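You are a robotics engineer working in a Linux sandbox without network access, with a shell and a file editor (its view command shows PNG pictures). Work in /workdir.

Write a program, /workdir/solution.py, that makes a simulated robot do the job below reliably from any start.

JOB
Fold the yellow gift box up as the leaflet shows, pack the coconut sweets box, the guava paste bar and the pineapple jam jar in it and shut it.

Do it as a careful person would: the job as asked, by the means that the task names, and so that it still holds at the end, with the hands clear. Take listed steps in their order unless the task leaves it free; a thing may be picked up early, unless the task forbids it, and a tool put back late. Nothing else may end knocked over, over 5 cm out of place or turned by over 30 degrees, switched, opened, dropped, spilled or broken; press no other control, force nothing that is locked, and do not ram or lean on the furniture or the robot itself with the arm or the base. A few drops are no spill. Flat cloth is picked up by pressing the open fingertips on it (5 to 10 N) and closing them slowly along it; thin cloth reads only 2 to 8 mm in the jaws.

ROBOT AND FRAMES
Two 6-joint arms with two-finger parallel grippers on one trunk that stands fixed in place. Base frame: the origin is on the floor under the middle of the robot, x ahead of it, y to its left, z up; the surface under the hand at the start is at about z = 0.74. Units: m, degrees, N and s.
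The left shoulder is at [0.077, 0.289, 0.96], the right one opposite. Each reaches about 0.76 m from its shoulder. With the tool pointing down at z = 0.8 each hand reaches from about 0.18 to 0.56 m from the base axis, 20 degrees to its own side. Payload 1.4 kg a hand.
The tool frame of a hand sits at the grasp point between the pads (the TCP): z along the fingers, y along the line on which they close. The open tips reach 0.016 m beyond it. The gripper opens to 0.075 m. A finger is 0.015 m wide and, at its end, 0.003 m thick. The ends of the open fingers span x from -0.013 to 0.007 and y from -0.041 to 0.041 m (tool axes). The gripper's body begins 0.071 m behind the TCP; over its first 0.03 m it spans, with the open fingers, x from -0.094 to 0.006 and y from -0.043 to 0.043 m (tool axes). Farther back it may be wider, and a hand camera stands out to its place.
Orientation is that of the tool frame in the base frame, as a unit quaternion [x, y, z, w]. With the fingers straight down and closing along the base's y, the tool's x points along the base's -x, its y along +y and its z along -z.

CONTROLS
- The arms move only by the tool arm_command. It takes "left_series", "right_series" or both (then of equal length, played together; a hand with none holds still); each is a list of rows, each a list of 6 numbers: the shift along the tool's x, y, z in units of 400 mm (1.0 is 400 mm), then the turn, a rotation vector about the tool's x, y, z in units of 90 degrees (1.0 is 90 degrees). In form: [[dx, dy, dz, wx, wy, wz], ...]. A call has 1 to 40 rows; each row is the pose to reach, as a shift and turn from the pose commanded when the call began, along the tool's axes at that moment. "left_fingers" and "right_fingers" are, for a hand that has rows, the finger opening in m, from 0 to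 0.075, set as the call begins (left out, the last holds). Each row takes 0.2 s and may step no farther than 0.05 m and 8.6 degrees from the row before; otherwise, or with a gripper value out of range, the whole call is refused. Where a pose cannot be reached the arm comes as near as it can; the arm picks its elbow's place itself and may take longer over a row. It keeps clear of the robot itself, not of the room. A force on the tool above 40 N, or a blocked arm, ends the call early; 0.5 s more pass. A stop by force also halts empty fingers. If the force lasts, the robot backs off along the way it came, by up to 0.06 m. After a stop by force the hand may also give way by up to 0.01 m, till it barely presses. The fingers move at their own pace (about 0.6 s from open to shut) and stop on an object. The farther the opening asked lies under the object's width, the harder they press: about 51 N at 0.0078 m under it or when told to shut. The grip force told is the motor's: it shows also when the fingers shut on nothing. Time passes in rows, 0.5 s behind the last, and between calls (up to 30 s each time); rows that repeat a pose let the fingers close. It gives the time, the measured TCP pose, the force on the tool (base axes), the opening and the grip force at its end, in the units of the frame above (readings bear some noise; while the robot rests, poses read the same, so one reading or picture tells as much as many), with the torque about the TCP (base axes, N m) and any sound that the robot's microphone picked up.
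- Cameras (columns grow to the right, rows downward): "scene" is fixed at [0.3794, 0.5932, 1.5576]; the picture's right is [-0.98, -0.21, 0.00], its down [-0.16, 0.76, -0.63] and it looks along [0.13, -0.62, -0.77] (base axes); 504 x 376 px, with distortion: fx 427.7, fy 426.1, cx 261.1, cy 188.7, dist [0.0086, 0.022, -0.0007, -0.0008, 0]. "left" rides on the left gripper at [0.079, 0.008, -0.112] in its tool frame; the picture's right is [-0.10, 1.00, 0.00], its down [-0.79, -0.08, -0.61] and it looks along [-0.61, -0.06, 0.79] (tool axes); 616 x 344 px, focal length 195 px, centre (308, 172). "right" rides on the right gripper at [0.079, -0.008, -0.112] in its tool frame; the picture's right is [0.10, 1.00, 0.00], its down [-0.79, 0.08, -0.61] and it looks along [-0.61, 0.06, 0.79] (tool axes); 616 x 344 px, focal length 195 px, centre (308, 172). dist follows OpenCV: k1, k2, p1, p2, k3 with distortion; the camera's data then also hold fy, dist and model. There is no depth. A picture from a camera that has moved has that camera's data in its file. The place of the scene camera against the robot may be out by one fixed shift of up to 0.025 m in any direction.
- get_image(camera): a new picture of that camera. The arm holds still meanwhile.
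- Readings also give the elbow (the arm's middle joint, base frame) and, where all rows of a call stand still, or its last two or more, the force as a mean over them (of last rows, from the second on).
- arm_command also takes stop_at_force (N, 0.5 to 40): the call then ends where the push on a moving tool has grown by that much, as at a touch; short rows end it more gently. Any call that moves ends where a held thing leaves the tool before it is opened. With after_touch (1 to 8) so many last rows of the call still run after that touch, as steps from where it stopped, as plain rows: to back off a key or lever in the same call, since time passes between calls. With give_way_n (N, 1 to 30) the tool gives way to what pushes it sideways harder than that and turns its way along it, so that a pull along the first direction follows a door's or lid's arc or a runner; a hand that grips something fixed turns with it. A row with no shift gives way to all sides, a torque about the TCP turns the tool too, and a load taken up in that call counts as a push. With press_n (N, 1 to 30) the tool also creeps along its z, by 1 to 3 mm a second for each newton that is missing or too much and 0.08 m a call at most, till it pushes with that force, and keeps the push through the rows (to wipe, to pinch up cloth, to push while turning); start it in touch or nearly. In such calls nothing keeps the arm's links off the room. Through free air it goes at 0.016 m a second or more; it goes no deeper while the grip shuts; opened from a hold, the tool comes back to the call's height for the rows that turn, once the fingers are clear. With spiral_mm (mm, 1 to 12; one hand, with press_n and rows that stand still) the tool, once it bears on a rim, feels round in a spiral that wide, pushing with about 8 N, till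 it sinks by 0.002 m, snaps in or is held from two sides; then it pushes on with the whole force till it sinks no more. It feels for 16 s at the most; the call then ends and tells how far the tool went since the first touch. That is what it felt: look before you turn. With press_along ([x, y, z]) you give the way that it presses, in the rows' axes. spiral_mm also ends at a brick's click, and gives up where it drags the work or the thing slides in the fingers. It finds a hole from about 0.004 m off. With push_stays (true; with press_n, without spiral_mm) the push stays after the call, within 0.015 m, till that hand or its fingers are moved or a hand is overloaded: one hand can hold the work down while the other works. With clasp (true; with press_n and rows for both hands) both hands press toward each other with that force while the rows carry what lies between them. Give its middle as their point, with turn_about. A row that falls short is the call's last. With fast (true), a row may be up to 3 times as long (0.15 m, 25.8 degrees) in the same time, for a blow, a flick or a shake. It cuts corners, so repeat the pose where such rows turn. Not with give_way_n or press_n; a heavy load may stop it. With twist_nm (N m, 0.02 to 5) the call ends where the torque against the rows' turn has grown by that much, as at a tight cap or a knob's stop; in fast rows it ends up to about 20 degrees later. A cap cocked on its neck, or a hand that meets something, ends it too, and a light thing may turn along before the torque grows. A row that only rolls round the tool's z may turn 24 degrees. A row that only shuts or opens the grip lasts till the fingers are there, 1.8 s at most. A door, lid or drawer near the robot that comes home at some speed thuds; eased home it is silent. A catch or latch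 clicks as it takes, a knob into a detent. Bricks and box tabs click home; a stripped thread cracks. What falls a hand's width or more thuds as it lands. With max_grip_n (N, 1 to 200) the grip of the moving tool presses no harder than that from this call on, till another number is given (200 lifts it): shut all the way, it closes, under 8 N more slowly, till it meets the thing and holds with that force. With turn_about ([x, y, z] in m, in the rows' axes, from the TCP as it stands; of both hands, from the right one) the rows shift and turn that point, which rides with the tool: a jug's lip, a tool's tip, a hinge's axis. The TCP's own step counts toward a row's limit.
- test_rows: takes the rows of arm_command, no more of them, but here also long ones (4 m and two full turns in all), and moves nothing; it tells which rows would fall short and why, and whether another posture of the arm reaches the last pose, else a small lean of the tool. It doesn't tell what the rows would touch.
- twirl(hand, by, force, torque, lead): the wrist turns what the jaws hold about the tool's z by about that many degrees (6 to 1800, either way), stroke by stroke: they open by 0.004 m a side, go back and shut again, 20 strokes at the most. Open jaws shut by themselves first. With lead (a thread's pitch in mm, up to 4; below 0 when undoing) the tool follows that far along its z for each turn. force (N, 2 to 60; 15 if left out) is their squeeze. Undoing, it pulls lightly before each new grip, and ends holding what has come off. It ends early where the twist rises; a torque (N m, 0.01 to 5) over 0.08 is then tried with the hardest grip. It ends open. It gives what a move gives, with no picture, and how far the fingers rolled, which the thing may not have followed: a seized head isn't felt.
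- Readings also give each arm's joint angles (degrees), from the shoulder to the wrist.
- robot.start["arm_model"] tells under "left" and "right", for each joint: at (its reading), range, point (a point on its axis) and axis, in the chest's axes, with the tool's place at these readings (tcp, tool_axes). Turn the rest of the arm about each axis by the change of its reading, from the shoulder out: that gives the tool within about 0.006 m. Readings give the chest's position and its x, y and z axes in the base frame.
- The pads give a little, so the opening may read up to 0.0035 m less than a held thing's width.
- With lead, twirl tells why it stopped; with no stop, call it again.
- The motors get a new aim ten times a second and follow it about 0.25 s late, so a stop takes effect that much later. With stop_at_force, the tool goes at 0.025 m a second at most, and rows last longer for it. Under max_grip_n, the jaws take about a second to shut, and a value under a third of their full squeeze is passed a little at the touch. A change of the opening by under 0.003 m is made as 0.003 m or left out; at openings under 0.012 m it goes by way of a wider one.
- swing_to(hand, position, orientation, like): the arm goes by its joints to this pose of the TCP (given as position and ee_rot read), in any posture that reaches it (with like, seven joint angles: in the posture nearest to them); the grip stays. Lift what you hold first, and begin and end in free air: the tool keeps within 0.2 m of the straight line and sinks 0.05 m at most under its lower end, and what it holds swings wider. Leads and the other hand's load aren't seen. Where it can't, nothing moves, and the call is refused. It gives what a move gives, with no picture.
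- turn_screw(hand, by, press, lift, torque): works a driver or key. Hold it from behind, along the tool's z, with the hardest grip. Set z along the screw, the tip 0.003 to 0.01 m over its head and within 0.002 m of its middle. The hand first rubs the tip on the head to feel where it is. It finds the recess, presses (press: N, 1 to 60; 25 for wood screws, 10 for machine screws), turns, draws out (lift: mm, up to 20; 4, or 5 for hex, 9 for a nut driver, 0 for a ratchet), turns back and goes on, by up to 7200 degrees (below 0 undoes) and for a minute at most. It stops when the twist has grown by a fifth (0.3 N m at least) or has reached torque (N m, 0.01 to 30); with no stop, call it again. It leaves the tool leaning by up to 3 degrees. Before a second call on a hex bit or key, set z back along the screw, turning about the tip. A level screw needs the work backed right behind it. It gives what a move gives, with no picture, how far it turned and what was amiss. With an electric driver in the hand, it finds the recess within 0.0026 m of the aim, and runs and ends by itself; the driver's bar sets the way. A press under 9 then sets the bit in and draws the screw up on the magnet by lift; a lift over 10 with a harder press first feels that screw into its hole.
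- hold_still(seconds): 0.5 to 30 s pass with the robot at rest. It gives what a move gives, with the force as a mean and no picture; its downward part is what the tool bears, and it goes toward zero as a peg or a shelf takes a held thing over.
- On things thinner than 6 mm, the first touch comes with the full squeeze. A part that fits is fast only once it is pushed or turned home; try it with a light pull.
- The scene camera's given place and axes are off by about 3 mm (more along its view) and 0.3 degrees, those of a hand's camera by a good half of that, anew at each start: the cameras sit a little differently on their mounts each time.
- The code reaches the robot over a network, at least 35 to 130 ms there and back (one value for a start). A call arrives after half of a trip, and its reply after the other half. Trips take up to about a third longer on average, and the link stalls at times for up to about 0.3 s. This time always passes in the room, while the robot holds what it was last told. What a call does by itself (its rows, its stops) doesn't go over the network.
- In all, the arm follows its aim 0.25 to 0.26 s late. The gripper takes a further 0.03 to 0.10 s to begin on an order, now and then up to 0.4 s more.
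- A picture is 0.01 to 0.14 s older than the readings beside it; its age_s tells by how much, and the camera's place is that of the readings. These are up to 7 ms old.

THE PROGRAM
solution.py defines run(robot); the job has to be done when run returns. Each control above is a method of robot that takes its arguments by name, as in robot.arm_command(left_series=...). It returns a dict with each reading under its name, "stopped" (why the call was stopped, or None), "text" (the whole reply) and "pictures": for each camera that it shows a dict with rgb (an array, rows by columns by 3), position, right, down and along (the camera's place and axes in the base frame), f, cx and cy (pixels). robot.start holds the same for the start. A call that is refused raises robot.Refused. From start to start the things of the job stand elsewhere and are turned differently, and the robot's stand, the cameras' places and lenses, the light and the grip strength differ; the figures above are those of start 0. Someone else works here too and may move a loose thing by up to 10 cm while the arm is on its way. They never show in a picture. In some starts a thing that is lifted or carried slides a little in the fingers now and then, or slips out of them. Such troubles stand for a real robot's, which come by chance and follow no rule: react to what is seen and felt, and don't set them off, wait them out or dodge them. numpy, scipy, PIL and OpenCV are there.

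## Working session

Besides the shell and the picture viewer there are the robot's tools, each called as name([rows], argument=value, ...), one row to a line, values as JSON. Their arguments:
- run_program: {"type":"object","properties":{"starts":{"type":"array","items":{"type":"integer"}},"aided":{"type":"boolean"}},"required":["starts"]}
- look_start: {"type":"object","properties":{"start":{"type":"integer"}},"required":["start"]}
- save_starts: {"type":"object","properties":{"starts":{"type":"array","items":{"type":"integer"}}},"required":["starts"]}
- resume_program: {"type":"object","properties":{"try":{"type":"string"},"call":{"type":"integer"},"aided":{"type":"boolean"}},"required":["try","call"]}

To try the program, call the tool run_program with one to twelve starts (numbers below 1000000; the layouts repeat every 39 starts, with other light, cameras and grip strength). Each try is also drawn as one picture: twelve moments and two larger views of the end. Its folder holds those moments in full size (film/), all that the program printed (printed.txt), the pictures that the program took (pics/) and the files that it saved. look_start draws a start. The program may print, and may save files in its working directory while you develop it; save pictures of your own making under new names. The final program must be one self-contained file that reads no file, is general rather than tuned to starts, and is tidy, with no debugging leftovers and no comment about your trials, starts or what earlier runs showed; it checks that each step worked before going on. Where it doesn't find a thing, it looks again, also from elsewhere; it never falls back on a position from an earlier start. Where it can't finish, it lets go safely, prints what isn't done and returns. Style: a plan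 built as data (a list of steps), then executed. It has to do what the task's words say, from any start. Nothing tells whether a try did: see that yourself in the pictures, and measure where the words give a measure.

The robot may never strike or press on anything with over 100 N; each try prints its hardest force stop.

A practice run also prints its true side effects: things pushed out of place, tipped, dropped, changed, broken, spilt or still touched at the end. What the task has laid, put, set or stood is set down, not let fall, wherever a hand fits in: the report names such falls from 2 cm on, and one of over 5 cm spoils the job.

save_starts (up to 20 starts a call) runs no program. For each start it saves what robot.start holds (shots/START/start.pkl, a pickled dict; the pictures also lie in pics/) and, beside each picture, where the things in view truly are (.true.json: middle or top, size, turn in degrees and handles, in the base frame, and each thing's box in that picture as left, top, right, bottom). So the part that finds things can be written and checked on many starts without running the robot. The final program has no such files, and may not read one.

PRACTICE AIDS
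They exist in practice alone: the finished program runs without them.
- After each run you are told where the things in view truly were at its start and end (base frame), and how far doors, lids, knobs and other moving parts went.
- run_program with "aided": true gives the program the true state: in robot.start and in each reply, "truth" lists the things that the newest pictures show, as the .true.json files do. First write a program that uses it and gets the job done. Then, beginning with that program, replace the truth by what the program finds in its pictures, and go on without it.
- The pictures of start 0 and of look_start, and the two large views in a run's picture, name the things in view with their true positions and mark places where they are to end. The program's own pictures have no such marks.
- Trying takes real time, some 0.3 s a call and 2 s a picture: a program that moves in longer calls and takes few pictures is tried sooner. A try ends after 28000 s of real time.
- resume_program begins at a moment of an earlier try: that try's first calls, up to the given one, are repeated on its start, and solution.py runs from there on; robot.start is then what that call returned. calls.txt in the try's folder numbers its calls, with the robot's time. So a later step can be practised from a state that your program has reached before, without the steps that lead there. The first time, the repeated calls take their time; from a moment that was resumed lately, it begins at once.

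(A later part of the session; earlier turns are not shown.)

```bash
cd /workdir && cat new/g_pack.py new/h_shut.py new/i_plan.py new/z_dev.py
```

```text
# ------------------------------------------------------------------ packing

SURE, LIKELY = 0.55, 0.33


def over_box(job):
    return job.box @ poke((-45, 0, 130), 22, 0, 180)


def slot_of(job, good):
    return job.box @ shift(3, good.slot, CARD)


def is_packed(job, good, thing):
    """Whether a thing stands in the box with room left for the others and for the lid's flaps."""
    foot = 1000 * apply(inv(job.box) @ thing, foot_of(good)[0])
    return np.all(np.abs(foot[:, :2] - (3, 0)) < (48, 83)) and abs(foot[:, 1].mean() - good.slot) < 12


def find(job, good):
    """Look for a thing from above: on the board, around it and in the box. Gives its pose and the view."""
    found = []
    for vantage, near, far in ((poke((500, -205, 885), 15, 10, -90), pose((0.51, -0.21, 0.75)), 170),
                               (poke((470, -90, 895), 15, 30, -90), pose((0.48, -0.06, 0.745)), 140),
                               (over_box(job), job.box @ shift(z=CARD), 90),
                               (poke((480, -290, 895), 22, -20, -90), pose((0.51, -0.24, 0.745)), 190)):
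        job.travel("right", vantage, good.size[1] + 22)
        view = job.rig.view("right")
        found.append((*search_good(view, good, near, far), view))
        if found[-1][1] > SURE:
            break
    thing, score, view = max(found, key=lambda sight: sight[1])
    if score < LIKELY:
        raise Trouble(f"the {good.name} is nowhere to be seen")
    return thing, view


def on_good(thing, tilt=0):
    """Hand pose on a thing: leaning along it with the camera behind, so that it fits under the open lid."""
    return thing @ shift(z=11) @ pose(R=rot("x", tilt)) @ poke((8, 0, 0), 40, 0, 180)


def choose_grasp(job, good, thing):
    """The turn against a thing and the sideways tilt with which the hand best reaches it."""
    arm = job.rig.arm["right"]
    heading = planar(job.box)[2] if apply(inv(job.box), thing[:3, 3])[1] > -0.15 else 60
    turn = heading - planar(thing)[2]
    turn = turn if good is JAR else 180 * np.round(turn / 180)
    options = [(turn + flip + skew, tilt) for flip in (0, 180) for skew in (0, -6, 6) for tilt in range(-16, 17, 4)]
    options.sort(key=lambda o: abs(o[1]) + 1.3 * abs((o[0] - turn + 90) % 180 - 90) + abs(o[0] - turn) / 20)
    for turn, tilt in options:
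        if all(arm.reach(shift(z=z) @ on_good(thing @ pose(R=rot("z", turn)), tilt), arm.q0)[1] > 7 for z in (0, 60)):
            return pose(R=rot("z", turn)), tilt
    raise Trouble(f"the {good.name} is out of reach")


def pick_up(job, good, thing, above):
    """Take a thing by its sides, after a second look from close by. Tells where it stood."""
    turn, tilt = choose_grasp(job, good, thing)
    job.travel("right", shift(-15, 0, 95) @ on_good(thing @ turn, tilt))
    job.move("right", shift(z=60) @ on_good(thing @ turn, tilt), hold=3)
    close = job.rig.view("right")
    (thing, score), (other, rival) = fit_good([above, close], good, thing), search_good(close, good, thing, 40)
    if score < LIKELY or gap(thing, other)[0] > 12 and rival > score + 0.1:
        raise Trouble(f"the {good.name} is no longer in its place")
    job.move("right", shift(z=abs(tilt) / 5) @ on_good(thing @ turn, tilt), step=12, hold=2)
    job.stay("right", opening=0, hold=8, max_grip_n=22)
    job.move("right", shift(z=8) @ job.rig.arm["right"].goal, push=(0, 0, 0.8), step=2, hold=3, load=good.size[1] - 5)
    return thing


def pack(job, good):
    """Carry a thing low to the box, lift it over the right wall and set it down in its place."""
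    def carry(*spots, **options):
        job.move("right", [on_good(T) for T in spots], load=good.size[1] - 5, **options)
        check_held()

    def check_held():
        if abs(job.rig.arm["right"].width - good.size[1]) > 5:
            raise Trouble(f"the {good.name} is not held in the fingers")

    thing = pick_up(job, good, *find(job, good))
    check_held()
    u, v, _ = 1000 * apply(inv(job.box), thing[:3, 3])
    job.move("right", shift(z=37 if v < -100 else 4) @ job.rig.arm["right"].goal, step=15, load=good.size[1] - 5)
    if v < -100:
        carry(job.box @ shift(-20, -165, 52), hold=3)
        job.look()
        carry(job.box @ shift(-15, -140, 76), job.box @ shift(-12, -52, 76), job.box @ shift(-5, -52, 45), step=18)
        carry(job.box @ shift(0, -52, 18), step=12, hold=0)
    carry(shift(z=12) @ slot_of(job, good), step=18)
    carry(slot_of(job, good), push=(0, 0, -1), step=6, hold=2)
    job.stay("right", opening=good.size[1] + 8, push=NO_PUSH, hold=2)
    job.move("right", [slot_of(job, good) @ poke(at, 40, 0, 180) for at in ((3, 0, 40), (-20, 0, 90))] + [over_box(job)], step=15, hold=3)
    job.look()
    thing, score = search_good(job.rig.view("right"), good, slot_of(job, good), 30)
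    if score < LIKELY or not is_packed(job, good, thing):
        raise Trouble(f"the {good.name} is not in its place in the box")


# ------------------------------------------------------------------ shutting

def fold_tuck(job):
    """Pinch the tuck flap and roll it toward the front."""
    def at(angle, tilt=0, r=34):
        return job.crease("tuck") @ jaws(angle, r, -28, -28, -1, 0, angle + tilt)

    job.approach("right", lambda: at(job.angle["tuck"] + 5, 20, 72), 34)
    start, back = job.angle["tuck"] + 5, job.box[:3, 0]
    job.move("right", at(start, 10), step=12)
    job.shut_on_card("right")
    job.angle["lid"] = 3
    job.move("right", [at(a) for a in np.linspace(start, 88, 6)[1:3]], push=back * 1.8)
    job.move("right", [at(a) for a in np.linspace(start, 88, 6)[3:]], push=back * 2.2, hold=2)
    job.rig.wait(15)
    job.move("right", [at(70), at(55)], push=NO_PUSH)
    job.stay("right", opening=26, hold=2)
    job.move("right", at(55, r=75), step=15)
    job.angle["tuck"] = 52
    job.look("tuck")


def on_lid(lid, r):
    """Point on the lid's outer face, in the box."""
    return np.array([57.5, 10, 53.4]) + r * way(90 + lid) + CARD / 2 * way(lid)


def on_tuck(lid, tuck, off=0):
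    return on_lid(lid, 108.5) - CARD / 2 * way(lid) + 29 * way(90 + lid + tuck) + (CARD / 2 + off) * way(lid + tuck)


def straddle(job, near, far, lean=None, opening=None):
    """Hand pose and opening with one fingertip at a point and the other at, or toward, a point farther back."""
    span = far - near
    lean = np.degrees(np.arctan2(span[2], span[0])) if lean is None else lean
    opening = opening or norm(span)
    fingers = rot(way(lean), -np.interp(lean, (-24, 30), (22, 0))) @ way(lean - 90)
    return job.box @ aim(near, fingers, (0, 1, 0), -opening / 2), opening


def moment(angle, rest):
    """What a crease takes to be bent to an angle (N mm)."""
    return min((3.7 if rest > 20 else 8) * (angle - rest) + 20, 130 + 0.5 * angle)


def shut_lid(job):
    """Squeeze the tuck flap against the lid, swing both down till the flap is inside the front wall, and press home."""
    def wide(lid, tuck, lean=-24, off=0):
        return straddle(job, on_tuck(lid, tuck, off), on_lid(lid, 82.5), lean, 44)[0]

    job.approach("left", lambda: wide(job.angle["lid"], job.angle["tuck"], -5, 40), 44)
    start, rest, turn = job.angle["lid"], job.angle["tuck"], job.box[:3, :3]
    job.move("left", wide(start, rest, off=12))
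    for lid, tuck in ((start, rest), (start + 3, max(rest, 70)), (start + 5, 88), (start + 5, 103)):
        lever = 29 * way(90 + lid + tuck)
        levers = np.array([lever, lever + 108.5 * way(90 + lid)])
        u, z = np.linalg.solve(np.c_[-levers[:, 2], levers[:, 0]], [moment(tuck, rest), moment(lid, start)])
        job.move("left", wide(lid, tuck), push=turn @ (u, 0, z), step=8)
    for lid, tuck, along in ((14, 112, 7), (14, 126, 8), (14, 140, 8), (30, 140, 4.5), (45, 140, 3), (60, 140, 2), (72, 140, 1.5)):
        swing = (lid > 14) * moment(lid, start) / 130
        lid = max(lid, start + 8)
        job.move("left", *straddle(job, on_tuck(lid, tuck), on_lid(lid, 82.5)),
                 turn @ (-along * way(90 + lid) - swing * way(lid)), step=8, max_grip_n=30)
    for u, z, lid, force in ((-40, 58, 75, 2), (-50, 60, 75, 2.2), (-62, 63, 76, 2.4), (-75, 66, 77, 2.6), (-79, 62, 84, 3.5),
                             (-80, 56, 91, 5), (-80, 56, 91, 9)):
        job.move("left", *straddle(job, np.array([u, 10, z]), on_lid(lid, 82.5)), (0, 0, -force), step=6)
    job.rig.wait(5)
    job.move("left", shift(z=70) @ job.rig.arm["left"].goal, push=NO_PUSH)
    job.angle.update(lid=89, tuck=90)
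    job.park("left")
    job.look("lid")


# ------------------------------------------------------------------ the plan

ATTEMPTS = 3

# A step's action runs with the box at a place; grip brings it there and, if held is set, holds it meanwhile.
# The step is done once its creases stand at least at the given angles.
Step = namedtuple("Step", "text action arguments grip place held creases", defaults=((), None, None, True, {}))
HELD_LEFT = dict(grip=FRONT["left"], place=place(435, 212, 5))
HELD_RIGHT = dict(grip=FRONT["right"], place=place(450, 155, 5))
PACKING = dict(place=place(410, 110, 32), held=False)

PLAN = [
    Step("measure the arms", measure_arms),
    Step("start the front wall's crease", start_front, creases={"front": 28}),
    Step("raise the front wall", raise_front, creases={"front": 40}),
    Step("raise the back wall", raise_back, (), TURNING, place(378, 255, -90), creases={"back": 83}),
    Step("turn the box toward the robot", Job.release, (), TURNING, place(445, 195, -5)),
    *[Step(f"fold the {ear} in", fold_flap, (ear,), **hold, creases={ear: 55})
      for side, hold in (("right", HELD_LEFT), ("left", HELD_RIGHT)) for ear in (side + " back ear", side + " front ear")],
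    Step("raise the left wall", raise_side, ("left",), **HELD_RIGHT, creases={"left outer": 25}),
    Step("lock the left wall", lock_side, ("left",), **HELD_RIGHT),
    Step("raise the right wall", raise_side, ("right",), **HELD_LEFT, creases={"right outer": 25}),
    Step("lock the right wall", lock_side, ("right",), **HELD_LEFT),
    Step("pack the coconut sweets box", pack, (COCONUT,), FRONT["left"], **PACKING),
    Step("pack the guava paste bar", pack, (GUAVA,), SIDE, **PACKING),
    Step("pack the pineapple jam jar", pack, (JAR,), SIDE, **PACKING),
    Step("turn the box back", Job.release, (), SIDE, place(400, 30, 0)),
    Step("fold the right wing in", fold_flap, ("right wing",), LID["left"], place(400, 30, 0), creases={"right wing": 65}),
    Step("fold the left wing in", fold_flap, ("left wing",), LID["right"], place(400, 30, 0), creases={"left wing": 65}),
    Step("fold the tuck flap", fold_tuck, (), SIDE, place(430, 120, -10), creases={"tuck": 38}),
    Step("shut the lid", shut_lid, (), SIDE, place(415, 125, 45), False, {"lid": 84}),
]


def prepare(job, step):
    if step.grip and (step.held or np.any(np.greater(gap(job.box, step.place), (25, 8)))):
        job.hold(step.grip, step.place)
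    if not step.held:
        job.clear()


def attempt(job, step):
    """Try a step once, and tell whether it is done."""
    try:
        prepare(job, step)
        step.action(job, *step.arguments)
        for name, least in step.creases.items():
            if job.angle[name] < least:
                raise Trouble(f"the {name} crease stands at only {job.angle[name]:.0f} degrees")
    except Trouble as trouble:
        print(f"{step.text}: {trouble}")
        job.withdraw()
        return False
    return True


def run(robot):
    job = Job(robot)
    for k, step in enumerate(PLAN):
        if not any(attempt(job, step) for _ in range(ATTEMPTS)):
            print("Not done:", "; ".join(step.text for step in PLAN[k:]))
            return
    job.withdraw()
    print("The box is folded, packed and shut.")
# ---- development aids
import pickle, time
NAMES={'front':'front wall','back':'back wall','lid':'lid','tuck':'tuck flap'}
for _w in HANDS: NAMES.update({_w+' front ear':_w+' front ear',_w+' back ear':_w+' back ear',_w+' outer':_w+' outer wall',_w+' top':_w+' wall top',_w+' inner':_w+' inner wall',_w+' wing':_w+' lid wing'})
def short(k): return k if ' ' not in k else k[0].upper()+''.join(w[0] for w in k.split()[1:])
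def true_angles(things):
    T={t['name']:t for t in things or []}; return {k:T['yellow gift box '+v]['now'] for k,v in NAMES.items() if 'yellow gift box '+v in T}
def true_box(things):
    T={t['name']:t for t in things or []}; P=[];Q=[]
    known={'front wall':(-56.5,0),'back wall':(56.5,0),'left outer wall':(0,98.2),'right outer wall':(0,-98.2)}
    for n,p in known.items():
        if 'yellow gift box '+n in T: P.append(p); Q.append(T['yellow gift box '+n]['pivot'][:2])
    if 'yellow gift box' in T: P.append((0,0)); Q.append(T['yellow gift box']['centre'][:2])
    if len(P)<2: return None
    P=np.array(P)@[1,1j];Q=np.array(Q)@[1,1j]*1000
    a=np.angle(np.sum((Q-Q.mean())*np.conj(P-P.mean()))); t=Q.mean()-P.mean()*np.exp(1j*a)
    return place(t.real,t.imag,np.degrees(a))
import sys
np.set_printoptions(precision=2, suppress=True, linewidth=200)
class Spy:
    def __init__(s,robot): s.robot=robot; s.start=robot.start; s.Refused=robot.Refused; s.log=[]; s.n=0; s.truth=robot.start.get('truth'); s.job=None; s.marks={}; s.step=''; s.t=0
    def __getattr__(s,name):
        def call(**kw):
            r=getattr(s.robot,name)(**kw); s.n+=1; s.truth=r.get('truth',s.truth); s.t=r.get('t',s.t)
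            f=sys._getframe(1); where=[]
            while f: where+=[(f.f_code.co_name,f.f_lineno)]; f=f.f_back
            where=[w for w in where if w[0] not in('call','follow','move','stay','<listcomp>','<genexpr>','view','wait')]; where=where[:[w[0] for w in where].index('attempt')] if 'attempt' in [w[0] for w in where] else where[:1]
            J=s.job; e=dict(n=s.n,name=name,step=s.step,where=where,r=dict(r),kw={k:v for k,v in kw.items() if not k.endswith('series')})
            if 'pictures' in r: e['r']['pictures']={c:dict(p,rgb=cv2.imencode('.png',p['rgb'])[1]) for c,p in r['pictures'].items()}
            if J: e.update(gauge=getattr(J,'gauge',np.eye(4)),box=J.box,angle=dict(J.angle),loose=set(J.loose),grip=J.grip and tuple(J.grip),scene=J.rig.scene,arm={h:dict(goal=a.goal,errors=a.errors.copy(),heading=a.heading,q=a.q,push=a.push,width=a.width,mount=a.mount) for h,a in J.rig.arm.items()})
            s.log.append(e)
            if r.get('stopped') or 'out of reach' in r['text']: print('  !',s.n,(r['stopped'] or 'reach')[:50],where[-1:])
            return r
        return call
    def save(s): pickle.dump(s.log,open('log.pkl','wb')); pickle.dump(s.marks,open('marks.pkl','wb'))
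def angles_text(A,names=None): return ' '.join('%s%.0f'%(short(k),v) for k,v in A.items() if (abs(v)>1.5 if names is None else k in names))
GRIPS=lambda: [*FRONT.values(),TURNING,SIDE,*LID.values()]
class Dev(Job):
    def look(s,*changed):
        spy=s.rig.robot
        if type(spy.robot).__name__=='Mock': s.loose.update(changed); s.angle['front']=max(s.angle['front'],41*('front' in changed)); return
        Job.look(s,*changed); B=true_box(spy.truth); A=true_angles(spy.truth)
        if B is not None:
            s.gauge=getattr(s,'gauge',np.eye(4)); d=planar(s.box)-planar(s.gauge@B); bad={k:s.angle[k]-v for k,v in A.items() if abs(s.angle[k]-v)>(5 if k in('front','back','lid','tuck') else 25 if k not in changed else 18)}
            if norm(d[:2])>6 or abs(d[2])>2 or bad: print('  look',spy.n,d.round(),angles_text(bad))
_search,_fit=search_good,fit_good
def _report(kind,good,T,score):
    J=SPY[0].job; t=[t for t in SPY[0].truth or [] if t['name']==good.name]
    d=np.r_[1000*(T[:3,3]-apply(J.gauge,t[0]['centre']))+(0,0,good.size[2]/2),0 if good is JAR else (planar(T)[2]-t[0]['yaw']+90)%180-90].round().astype(int).tolist() if t else None
    if score<.6 or d is None or norm(d[:2])>7: print('  ',kind,SPY[0].n,good.name[:4],'%.2f'%score,d)
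def search_good(view,good,near,far):
    if SPY and type(SPY[0].robot).__name__=='Mock': return (near if far<=40 else SPY[0].robot.good(good.name)),1
    r=_search(view,good,near,far)
    if SPY and far!=40: _report('search',good,*r)
    return r
def fit_good(views,good,T):
    if SPY and type(SPY[0].robot).__name__=='Mock': return T,1
    r=_fit(views,good,T)
    if SPY and len(views)>1: _report('fit',good,*r)
    return r
SPY=[]
def freeze(J): return pickle.dumps(dict(job={k:(tuple(v) if k=='grip' and v else v) for k,v in J.__dict__.items() if k!='rig'},rig={k:v for k,v in J.rig.__dict__.items() if k not in('robot','reply','arm')},arm={h:dict(a.__dict__) for h,a in J.rig.arm.items()}))
def thaw(spy,blob):
    S=pickle.loads(blob); J=Dev.__new__(Dev); J.__dict__.update(S['job']); J.rig=rig=Rig.__new__(Rig); rig.__dict__.update(S['rig'],robot=spy,reply=spy.start,arm={})
    if J.grip: J.grip=next((g for g in GRIPS() if tuple(g)[:2]+tuple(g)[3:6]==J.grip[:2]+J.grip[3:6]),None) or Grip(*J.grip)
    for h,d in S['arm'].items(): rig.arm[h]=Arm.__new__(Arm); rig.arm[h].__dict__.update(d)
    return J
def dev_run(robot,last=99,run=None,first=0,attempts=1):
    spy=Spy(robot); SPY.append(spy)
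    if run: spy.n,blob=pickle.load(open(f'/workdir/runs/{run}/marks.pkl','rb'))[first]; J=thaw(spy,blob)
    else: J=Dev(spy)
    spy.job=J
    try:
        for k,step in list(enumerate(PLAN))[first:last+1]:
            spy.step=k; spy.marks[k]=(spy.n,freeze(J)); before=true_angles(spy.truth)
            for _ in range(attempts):
                ok=attempt(J,step); B=true_box(spy.truth); A=true_angles(spy.truth)
                if k==0: J.gauge=J.box@inv(B); print('gauge',planar(J.box)-planar(B),J.edge)
                print(k,'ok' if ok else 'FAIL','n%d t%d'%(spy.n,spy.t),'' if B is None else '(%d,%d,%d)'%tuple(planar(B)),angles_text(A,[n for n in A if abs(A[n]-before.get(n,A[n]))>2 or n in step.creases]))
                if ok: break
            else: return
            spy.marks[k+1]=(spy.n,freeze(J))
        if last==99: J.withdraw()
    finally: spy.save()
```

```bash
cd /workdir && cat new/c_see.py; cat nmk; cat tr.py; cat ed.py
```

```text
# ------------------------------------------------------------------ seeing

def camera_pose(picture):
    axes = np.array([picture["right"], picture["down"], picture["along"]]).T
    return pose(picture["position"], Rotation.from_matrix(axes).as_matrix())


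def sample(image, pixels, order=1):
    return map_coordinates(image, [pixels[..., 1], pixels[..., 0]], order=order, mode="constant")


class View:
    """A picture, its camera's pose, how far (mm, degrees) that pose may be out, and the hulls of the arms."""

    def __init__(self, picture, T, doubt, hulls):
        self.picture, self.given, self.T = picture, T, T
        self.doubt = np.repeat([doubt[0] / 1000, np.radians(doubt[1])], 3)
        self.rgb = picture["rgb"].astype(np.float32)
        red, green, blue = smooth = np.moveaxis(cv2.GaussianBlur(self.rgb, (0, 0), 0.7), -1, 0)
        ink = cv2.morphologyEx(np.log(green + 8), cv2.MORPH_BLACKHAT, np.ones((9, 9)))
        self.shades, self.free = [*np.log(smooth + 8), cv2.GaussianBlur(ink, (0, 0), 2)], ~self.cover(hulls)
        self.yellow = self.rgb[..., :2].mean(-1) - self.rgb[..., 2]
        self.card = ((green - blue) > 0.36 * (green + blue + 12)) & (green > 0.55 * red)
        self.bare = ~self.card & self.free
        self.other = self.bare & (np.maximum(red, green) > 70)
        self.vote = self.card - 1.0 * self.other

    def project(self, points):
        """Pixels of points, and whether they lie before the camera."""
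        c, local = self.picture, apply(inv(self.T), points)
        x, y = np.moveaxis(local[..., :2] / np.maximum(local[..., 2:], 0.01), -1, 0)
        if "dist" in c:
            k1, k2, p1, p2, k3 = c["dist"]
            r2 = x * x + y * y
            scale = 1 + r2 * (k1 + r2 * (k2 + r2 * k3))
            x, y = (x * scale + 2 * p1 * x * y + p2 * (r2 + 2 * x * x), y * scale + p1 * (r2 + 2 * y * y) + 2 * p2 * x * y)
        return np.stack([c["cx"] - 0.5 + c["f"] * x, c["cy"] - 0.5 + c.get("fy", c["f"]) * y], -1), local[..., 2] > 0.02

    def shades_at(self, points):
        """Logarithms of the colours at points, with the darkness of fine print there, and whether they are in sight."""
        pixels, ahead = self.project(points)
        return np.stack([sample(shade, pixels) for shade in self.shades], -1), sample(self.free, pixels, 0) & ahead

    def cover(self, hulls):
        """The pixels that convex bodies would cover."""
        mask = np.zeros(self.rgb.shape[:2], np.uint8)
        for pixels, ahead in map(self.project, hulls):
            if ahead.sum() > 2:
                cv2.fillConvexPoly(mask, cv2.convexHull(np.round(np.clip(pixels[ahead], -4000, 4000)).astype(np.int32)), 1)
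        return mask > 0

    def silhouette(self, lower, upper):
        """The pixels that the box would cover."""
        mask = np.zeros(self.card.shape, np.uint8)
        for face in (lower, upper):
            pixels, ahead = self.project(face)
            pixels = np.round(np.clip(pixels, -4000, 4000) * 8).astype(np.int32)
            for name in PANELS:
                outline = pixels[(RIM_PANEL == name) & ahead]
                if len(outline) > 2:
                    cv2.fillPoly(mask, [outline], 1, shift=3)
        return cv2.morphologyEx(mask, cv2.MORPH_CLOSE, np.ones((3, 3), np.uint8))

    def edges(self, lower, upper, tangents, reach):
        """Match the box's silhouette to the yellow's edge, within reach (m).

        Gives the rim points that found an edge, their places, how their pixels move outward as they move,
        how far outward the edge lies, and how many rim points were in plain sight."""
        mask = self.silhouette(lower, upper)
        (low, ahead), high = self.project(lower), self.project(upper)[0]
        normals = unit(self.project(lower + tangents * 0.001)[0] - low) @ ((0, 1), (-1, 0))
        middle = (low + high) / 2
        beyond = 2.5 + np.abs(np.sum((high - low) * normals, 1, keepdims=True)) / 2
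        normals *= np.where(sample(mask, middle + normals * beyond, 0), -1, 1)[:, None]
        outer = np.sum((high - low) * normals, 1, keepdims=True) > 0
        points, pixels = np.where(outer, upper, lower), np.where(outer, high, low)
        inside = np.all((pixels > 6) & (pixels < np.array(mask.shape[::-1]) - 7), 1)
        bare = [sample(mask, pixels + normals * step, 0) for step in (-3, 2, 5)]
        k = np.flatnonzero(ahead & inside & (bare[0] > 0) & (bare[1] + bare[2] == 0))
        points, pixels, normals = points[k], pixels[k], normals[k]

        span = np.clip(reach * self.picture["f"] / norm(points - self.T[:3, 3], axis=1), 2, 40)
        steps = np.linspace(-1, 1, 41) * span[:, None]
        line = pixels[:, None] + steps[..., None] * normals[:, None]
        out = normals[:, None]
        fall = sample(self.yellow, line - 0.8 * out) - sample(self.yellow, line + 0.8 * out)
        fall *= sample(self.card, line - 2.5 * out, 0) & sample(self.other, line + 3 * out, 0)
        best = np.argmax(fall * (1 - 0.5 * np.linspace(-1, 1, 41) ** 2), 1)
        found = fall[np.arange(len(k)), best] > 10
        slopes = np.stack([np.sum((self.project(points + 1e-4 * e)[0] - pixels) * normals, 1) for e in np.eye(3)], 1) / 1e-4
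        in_sight = np.all([sample(self.card | self.other, pixels + normals * step, 0) for step in (-3, 3)], 0)
        return k[found], points[found], slopes[found], steps[np.arange(len(k)), best][found], in_sight.sum()


def fit_box(views, box, angle, loose={}, reaches=(24, 16, 10, 6, 4, 3, 3), doubt=(30, 10)):
    """Fit the box's place, the loose creases and the cameras' small errors to the silhouettes in all views.

    Loose tells by how much each such crease may have turned. Gives the place, the angles, and the numbers
    of rim points that agree and that were in sight."""
    start, own = dict(angle), 3 + len(loose)
    for view in views:
        view.T = view.given
    spread = np.concatenate([[doubt[0] / 1000] * 2, np.radians([doubt[1], *loose.values()])] + [v.doubt for v in views])
    moved = [np.array([carried_by(name, crease) for name in RIM_PANEL]) for crease in loose]
    x, origin = np.zeros(len(spread)), planar(box)
    for reach in reaches:
        shape, rows, misses, in_sight = rims(box, angle), [], [], 0
        creases = [box @ crease_frame(name, angle) for name in loose]
        for i, view in enumerate(views):
            k, points, slopes, miss, count = view.edges(*shape, reach / 1000)
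            row = np.zeros((len(k), len(x)))
            row[:, :2], row[:, 2] = slopes[:, :2], np.cross(points - box[:3, 3], slopes)[:, 2]
            for j, crease in enumerate(creases):
                row[:, 3 + j] = -np.cross(points - crease[:3, 3], slopes) @ crease[:3, 1] * moved[j][k]
            R = view.T[:3, :3]
            row[:, own + 6 * i:own + 6 * i + 6] = -np.c_[slopes @ R, np.cross(points - view.T[:3, 3], slopes) @ R]
            rows.append(row)
            misses.append(miss)
            in_sight += count
        J, miss, step = np.concatenate(rows), np.concatenate(misses), np.zeros(len(x))
        for scale in (reach / 2, reach / 3, reach / 4, reach / 5):
            weight = 1 / (scale ** 2 + (miss - J @ step) ** 2) / 4
            step = np.linalg.solve(J.T * weight @ J + np.diag(spread ** -2.0), J.T @ (weight * miss) - x / spread ** 2)
        x += step
        box = place(*(origin + np.r_[1000 * x[:2], np.degrees(x[2])]))
        angle = {**start, **{name: start[name] + np.degrees(x[3 + j]) for j, name in enumerate(loose)}}
        for i, view in enumerate(views):
            view.T = view.given @ twist(x[own + 6 * i:])
    return box, angle, int(np.sum(np.abs(miss - J @ step) < 1.2)), int(in_sight)


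def search_box(views, near, angle, far, turn):
    """The place, up to so far from an expected one, at which most of the box falls on yellow."""
    points = np.concatenate([apply(T, FACES[name]) for name, T in panel_poses(angle).items()])
    best, votes = planar(near), [cv2.blur(view.vote, (3, 3)) for view in views]
    for view in views:
        view.T = view.given
    for far, turn, every, degrees in ((far, turn, 15, 5), (12, 4, 4, 2)):
        shifts, yaws = every * np.arange(-(far // every), far // every + 1), np.arange(-turn, turn + 1, degrees)
        grid = np.stack(np.meshgrid(shifts, shifts, [0]), -1).reshape(-1, 3)
        scores = np.zeros((len(yaws), len(grid)))
        for i, yaw in enumerate(yaws):
            spots = apply(place(*(best + (0, 0, yaw))), points) + grid[:, None] / 1000
            for view, vote in zip(views, votes):
                pixels, ahead = view.project(spots)
                scores[i] += np.sum(sample(vote, pixels, 0) * ahead, 1)
        i, j = np.unravel_index(np.argmax(scores), scores.shape)
        best = best + grid[j] + (0, 0, yaws[i])
    return place(*best)


def scan_crease(views, box, angle, name, options):
    """The angle of one crease, out of some options, that explains the pictures best."""
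    def score(option):
        shape = rims(box, {**angle, name: option})[:2]
        return sum(np.sum(view.vote[view.silhouette(*shape) > 0]) for view in views)
    scores = np.array([score(option) for option in options])
    return options[np.argmax(scores - 0.3 * np.abs(np.array(options) - angle[name]))]


# A thing to pack: its size; its top's colour (red and blue against green), how far that may differ, and how much
# dark print the top bears; and its place along the box.
Good = namedtuple("Good", "name size colour spread ink slot")
COCONUT = Good("coconut sweets box", (72, 42, 30), (0.10, -0.17), (0.13, 0.11), 0.05, 53)
GUAVA = Good("guava paste bar", (72, 36, 24), (0.62, -0.15), (0.25, 0.15), 0, 1)
JAR = Good("pineapple jam jar", (43, 43, 39), (0.3, -1.1), (0.2, 0.65), 0, -52)


def foot_of(good):
    """Points round a thing's foot, and the outward directions there."""
    corners = [cs(a) for a in range(0, 360, 18)] if good is JAR else [(1, 1), (-1, 1), (-1, -1), (1, -1)]
    points, tangents = rim_points(np.multiply(corners, good.size[:2]) / 2, 9)
    return points, np.cross(tangents, (0, 0, 1))


def placed(poses, points):
    return np.einsum("nij,mj->nmi", poses[:, :3, :3], points) + poses[:, None, :3, 3]


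def top_match(view, good, poses):
    """How well, from 0 to 1, the picture shows a thing's colour and print where each pose has its top."""
    foot = foot_of(good)[0]
    shades, seen = view.shades_at(placed(poses, np.r_[0.8 * foot[::2], 0.4 * foot[::2]] + (0, 0, good.size[2] / 1000)))
    colour = np.exp(-0.5 * np.sum(((shades[..., :3:2] - shades[..., 1:2] - good.colour) / good.spread) ** 2, -1))
    colour *= seen & (shades.max(-1) > 4)
    ink = np.mean(colour * np.minimum(shades[..., 3], 0.2), 1)
    return np.minimum(0.25 + colour.mean(1), 1) * np.minimum((ink + 0.001) / (good.ink + 0.001), 1)


def edge_match(view, good, poses, across):
    """How well, from 0 to 1, the picture shows edges that run round a thing's top and foot in each pose."""
    def contrast(direction):
        ends = [foot + s * across / 1000 * direction for s in (-1, 1)]
        (one, one_seen), (two, two_seen) = (view.shades_at(placed(poses, np.r_[end + up, end])) for end in ends)
        return np.sum((one - two)[..., :3] ** 2, -1), one_seen & two_seen

    (foot, outward), up = foot_of(good), np.array([0, 0, good.size[2] / 1000])
    facing = np.sum((placed(poses, foot + outward) - placed(poses, foot)) * (view.given[:3, 3] - placed(poses, foot)), -1) > 0
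    (step, seen), along = contrast(outward), contrast(np.cross(outward, (0, 0, 1)))[0]
    support = np.where(seen, np.maximum(step - along, 0) / (step + along + 0.015), 0.2)
    return np.average(support, 1, np.c_[np.ones(facing.shape), 0.6 * facing])


def varied(T, far, every, rises, turns):
    """Poses on a grid around one."""
    shifts = every * np.arange(-(far // every), far // every + 1)
    grid = np.stack(np.meshgrid(shifts, shifts, rises), -1).reshape(-1, 3) / 1000
    poses = np.repeat([pose(T[:3, 3], rot("z", turn) @ T[:3, :3]) for turn in turns], len(grid), 0)
    poses[:, :3, 3] += np.tile(grid, (len(turns), 1))
    return poses


def fit_good(views, good, T):
    """The pose near a given one that explains all views best, and how well it explains the last of them."""
    for far, every, across in ((3, 3, 3), (3, 1.5, 2), (1, 1, 1.5)):
        poses = varied(T, far, every, (-every, 0, every), [0] if good is JAR else np.arange(-2, 3) * every)
        poses = poses[np.abs(poses[:, 2, 3] - TABLE - 0.005) < 0.007]
        scores = [edge_match(view, good, poses, across) * top_match(view, good, poses) for view in views]
        best = np.argmax(np.sum(scores, 0))
        T = poses[best]
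    return T, scores[-1][best]


def search_good(view, good, near, far):
    """A thing's likeliest pose up to so far from a place, and how well it explains the picture."""
    poses = varied(near, far, 4, [0], [0])
    if good is not JAR:
        middle = good._replace(size=(30, 30, good.size[2]))
        poses = poses[np.argsort(-top_match(view, middle, poses))[:400]]
        poses = np.concatenate([poses @ pose(R=rot("z", turn)) for turn in range(0, 180, 10)])
    scores, found = edge_match(view, good, poses, 3) * top_match(view, good, poses), []
    for _ in range(5):
        best = poses[np.argmax(scores)]
        found.append(fit_good([view], good, best))
        scores[norm(poses - best, axis=1)[:, 3] < 0.008] = 0
    return max(found, key=lambda pair: pair[1])


#!/bin/bash
# ./nmk "last=3,run='070_start1',first=2" : dev build;  ./nmk final : tidy build
cd /workdir
if [ "$1" = final ]; then cat new/[a-y]_*.py > solution.py; else (cat new/*.py; echo "def run(robot): dev_run(robot,$1)") > solution.py; fi
python3 -m py_compile solution.py; date
python3 - "$1" <<'P'
import sys,re,pickle
m=re.search(r"run='(\w+)',first=(\d+)",sys.argv[1])
if m: print('resume',m[1],pickle.load(open(f'/workdir/runs/{m[1]}/marks.pkl','rb'))[int(m[2])][0])
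P
"""trace: python3 tr.py RUN lo hi [angle names]"""
from nlib import *
L=log(sys.argv[1]); lo,hi=map(int,sys.argv[2:4]); names=sys.argv[4].split(',') if len(sys.argv)>4 else None; last={}; B=None
for e in L:
    if not lo<=e['n']<=hi or e['name']=='get_image': continue
    Bt,A=truth_of(e); B=B if Bt is None else Bt; rig=rig_of(e); w=[x for x in e['where'] if x[0]!='prepare']; s='%d %s:%d'%(e['n'],*w[-1])+(':%d'%w[-2][1] if len(w)>1 else '') if e['where'] else str(e['n'])
    for h,a in rig.arm.items():
        q0=a.q; a.read(e['r'])
        if np.abs(a.q-q0).max()>.01 or h+'_fingers' in e['kw']:
            p=apply(inv(e['box'])@a.pose(),TIP)*1000; d=p-apply(inv(e['box'])@a.goal,TIP)*1000; s+=' %s(%d,%d,%d)e(%d,%d,%d)a%.0f w%.1f'%(h[0],*p.round(),*d.round(),gap(a.pose(),a.goal)[1],a.width)
    if B is not None: s+=' box%+d,%+d,%+d'%tuple((planar(inv(e['box'])@e.get('gauge',np.eye(4))@B)).round())
    b=[t for t in e['r']['truth'] if t['name']=='yellow gift box']
    if b and (b[0].get('tilt') or b[0]['centre'][2]>.742): s+=' z%d t%d'%(b[0]['centre'][2]*1000-741,b[0].get('tilt',0))
    ch=[k for k in A if (short(k) in names if names else abs(A[k]-last.get(k,0))>1.5)]; last.update({k:A[k] for k in ch})
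    print(s,angles_text(A,ch),'click' if 'click' in e['r']['text'] else '',(e['r']['stopped'] or '')[:30])
def sub(f,*pairs):
    p='/workdir/'+(f if '.' in f else __import__('glob').glob('/workdir/new/'+f+'_*.py')[0][9:]); s=open(p).read()
    for a,b in zip(pairs[::2],pairs[1::2]):
        assert s.count(a)==1,(f,s.count(a),a); s=s.replace(a,b)
    open(p,'w').write(s)
```

```bash
cd /workdir && ls runs | tail -8 && cat runs/081_start71/printed.txt | head -60
```

```text
077_start10
078_start10
079_start10
080_start10
081_start41
081_start56
081_start71
081_start77
gauge [-0.21  1.39 -0.26] 306
0 ok n31 t70 (465,115,-37) 
1 ok n75 t136 (406,124,-27) front41
2 ok n99 t168 (422,166,-15) front56
  look 111 [-2. -5.  1.] 
  look 116 [-4. -4.  0.] 
  look 134 [-3.  2. -0.] lid-5
  look 150 [-2.  2. -0.] Lbe19 Rbe19
3 ok n150 t265 (372,262,-89) front51 back90 Lbe-19 Rbe-19
  look 156 [-2.  2.  0.] Rbe19
  look 163 [2. 1. 0.] Rbe19
  look 167 [-0. -1. -0.] Rbe19
4 ok n171 t293 (439,196,-3) front56 back82
  look 176 [-0.  1. -0.] Lbe19
  look 184 [1. 1. 0.] Lbe19
  look 189 [-2.  3. -0.] Lbe19 Rbe19
5 ok n199 t334 (439,209,4) front86 back79 Rbe91
  look 205 [-1.  2.  0.] Lbe19
  look 215 [-1.  2.  0.] Rfe-16
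6 ok n215 t357 (440,210,5) Rfe89
  look 224 [-0. -2. -0.] Rfe-16
  look 232 [-1.  0. -0.] Rfe-16
  look 237 [-2. -1.  0.] Lbe19 Rfe-16
  look 247 [-1.  0. -0.] Rfe-15
fold the left back ear in: the left back ear crease stands at only -11 degrees
7 FAIL n254 t424 (455,154,5) front56 back87 Lbe-13
  look 258 [-2. -0.  0.] Rfe-15
  look 267 [-3.  0.  0.] Rfe-15
  look 277 [-2. -1.  0.] Rfe-15
7 ok n277 t458 (462,153,4) back81 Lbe83
  look 283 [-2. -1.  0.] Rfe-15
  look 293 [-3.  0.  0.] Lfe-15 Rfe-15
8 ok n293 t481 (461,153,4) Lfe93
  look 299 [-2.  0.  0.] Lfe-15 Rfe-15
  look 308 [-4.  1.  0.] Lfe-15 Rfe-15
9 ok n308 t502 (464,151,4) Lo42
  look 317 [-3.  0.  0.] Lfe-15 Lo13 Rfe-15
  look 340 [-3.  1.  0.] Rfe-15
10 ok n340 t549 (459,151,4) Lfe90 Lbe90 Lo90 Lt81 Li98
  look 349 [0. 2. 0.] Rfe-15
  look 356 [-0.  3.  0.] Rfe-15
  look 361 [-2.  3.  0.] Rfe-15
raise the right wall: the box can't be made out
11 FAIL n377 t606 (432,208,5) front90
  look 381 [-0.  2. -0.] Rfe-16
  look 389 [-2.  2. -0.] Rfe-16
raise the right wall: the box can't be made out
11 FAIL n405 t648 (425,207,5) front90
  look 409 [-0.  2.  0.] Rfe-16
  look 417 [-3.  1. -0.] Rfe-16
raise the right wall: the box can't be made out
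11 FAIL n433 t691 (422,208,5) front90
```

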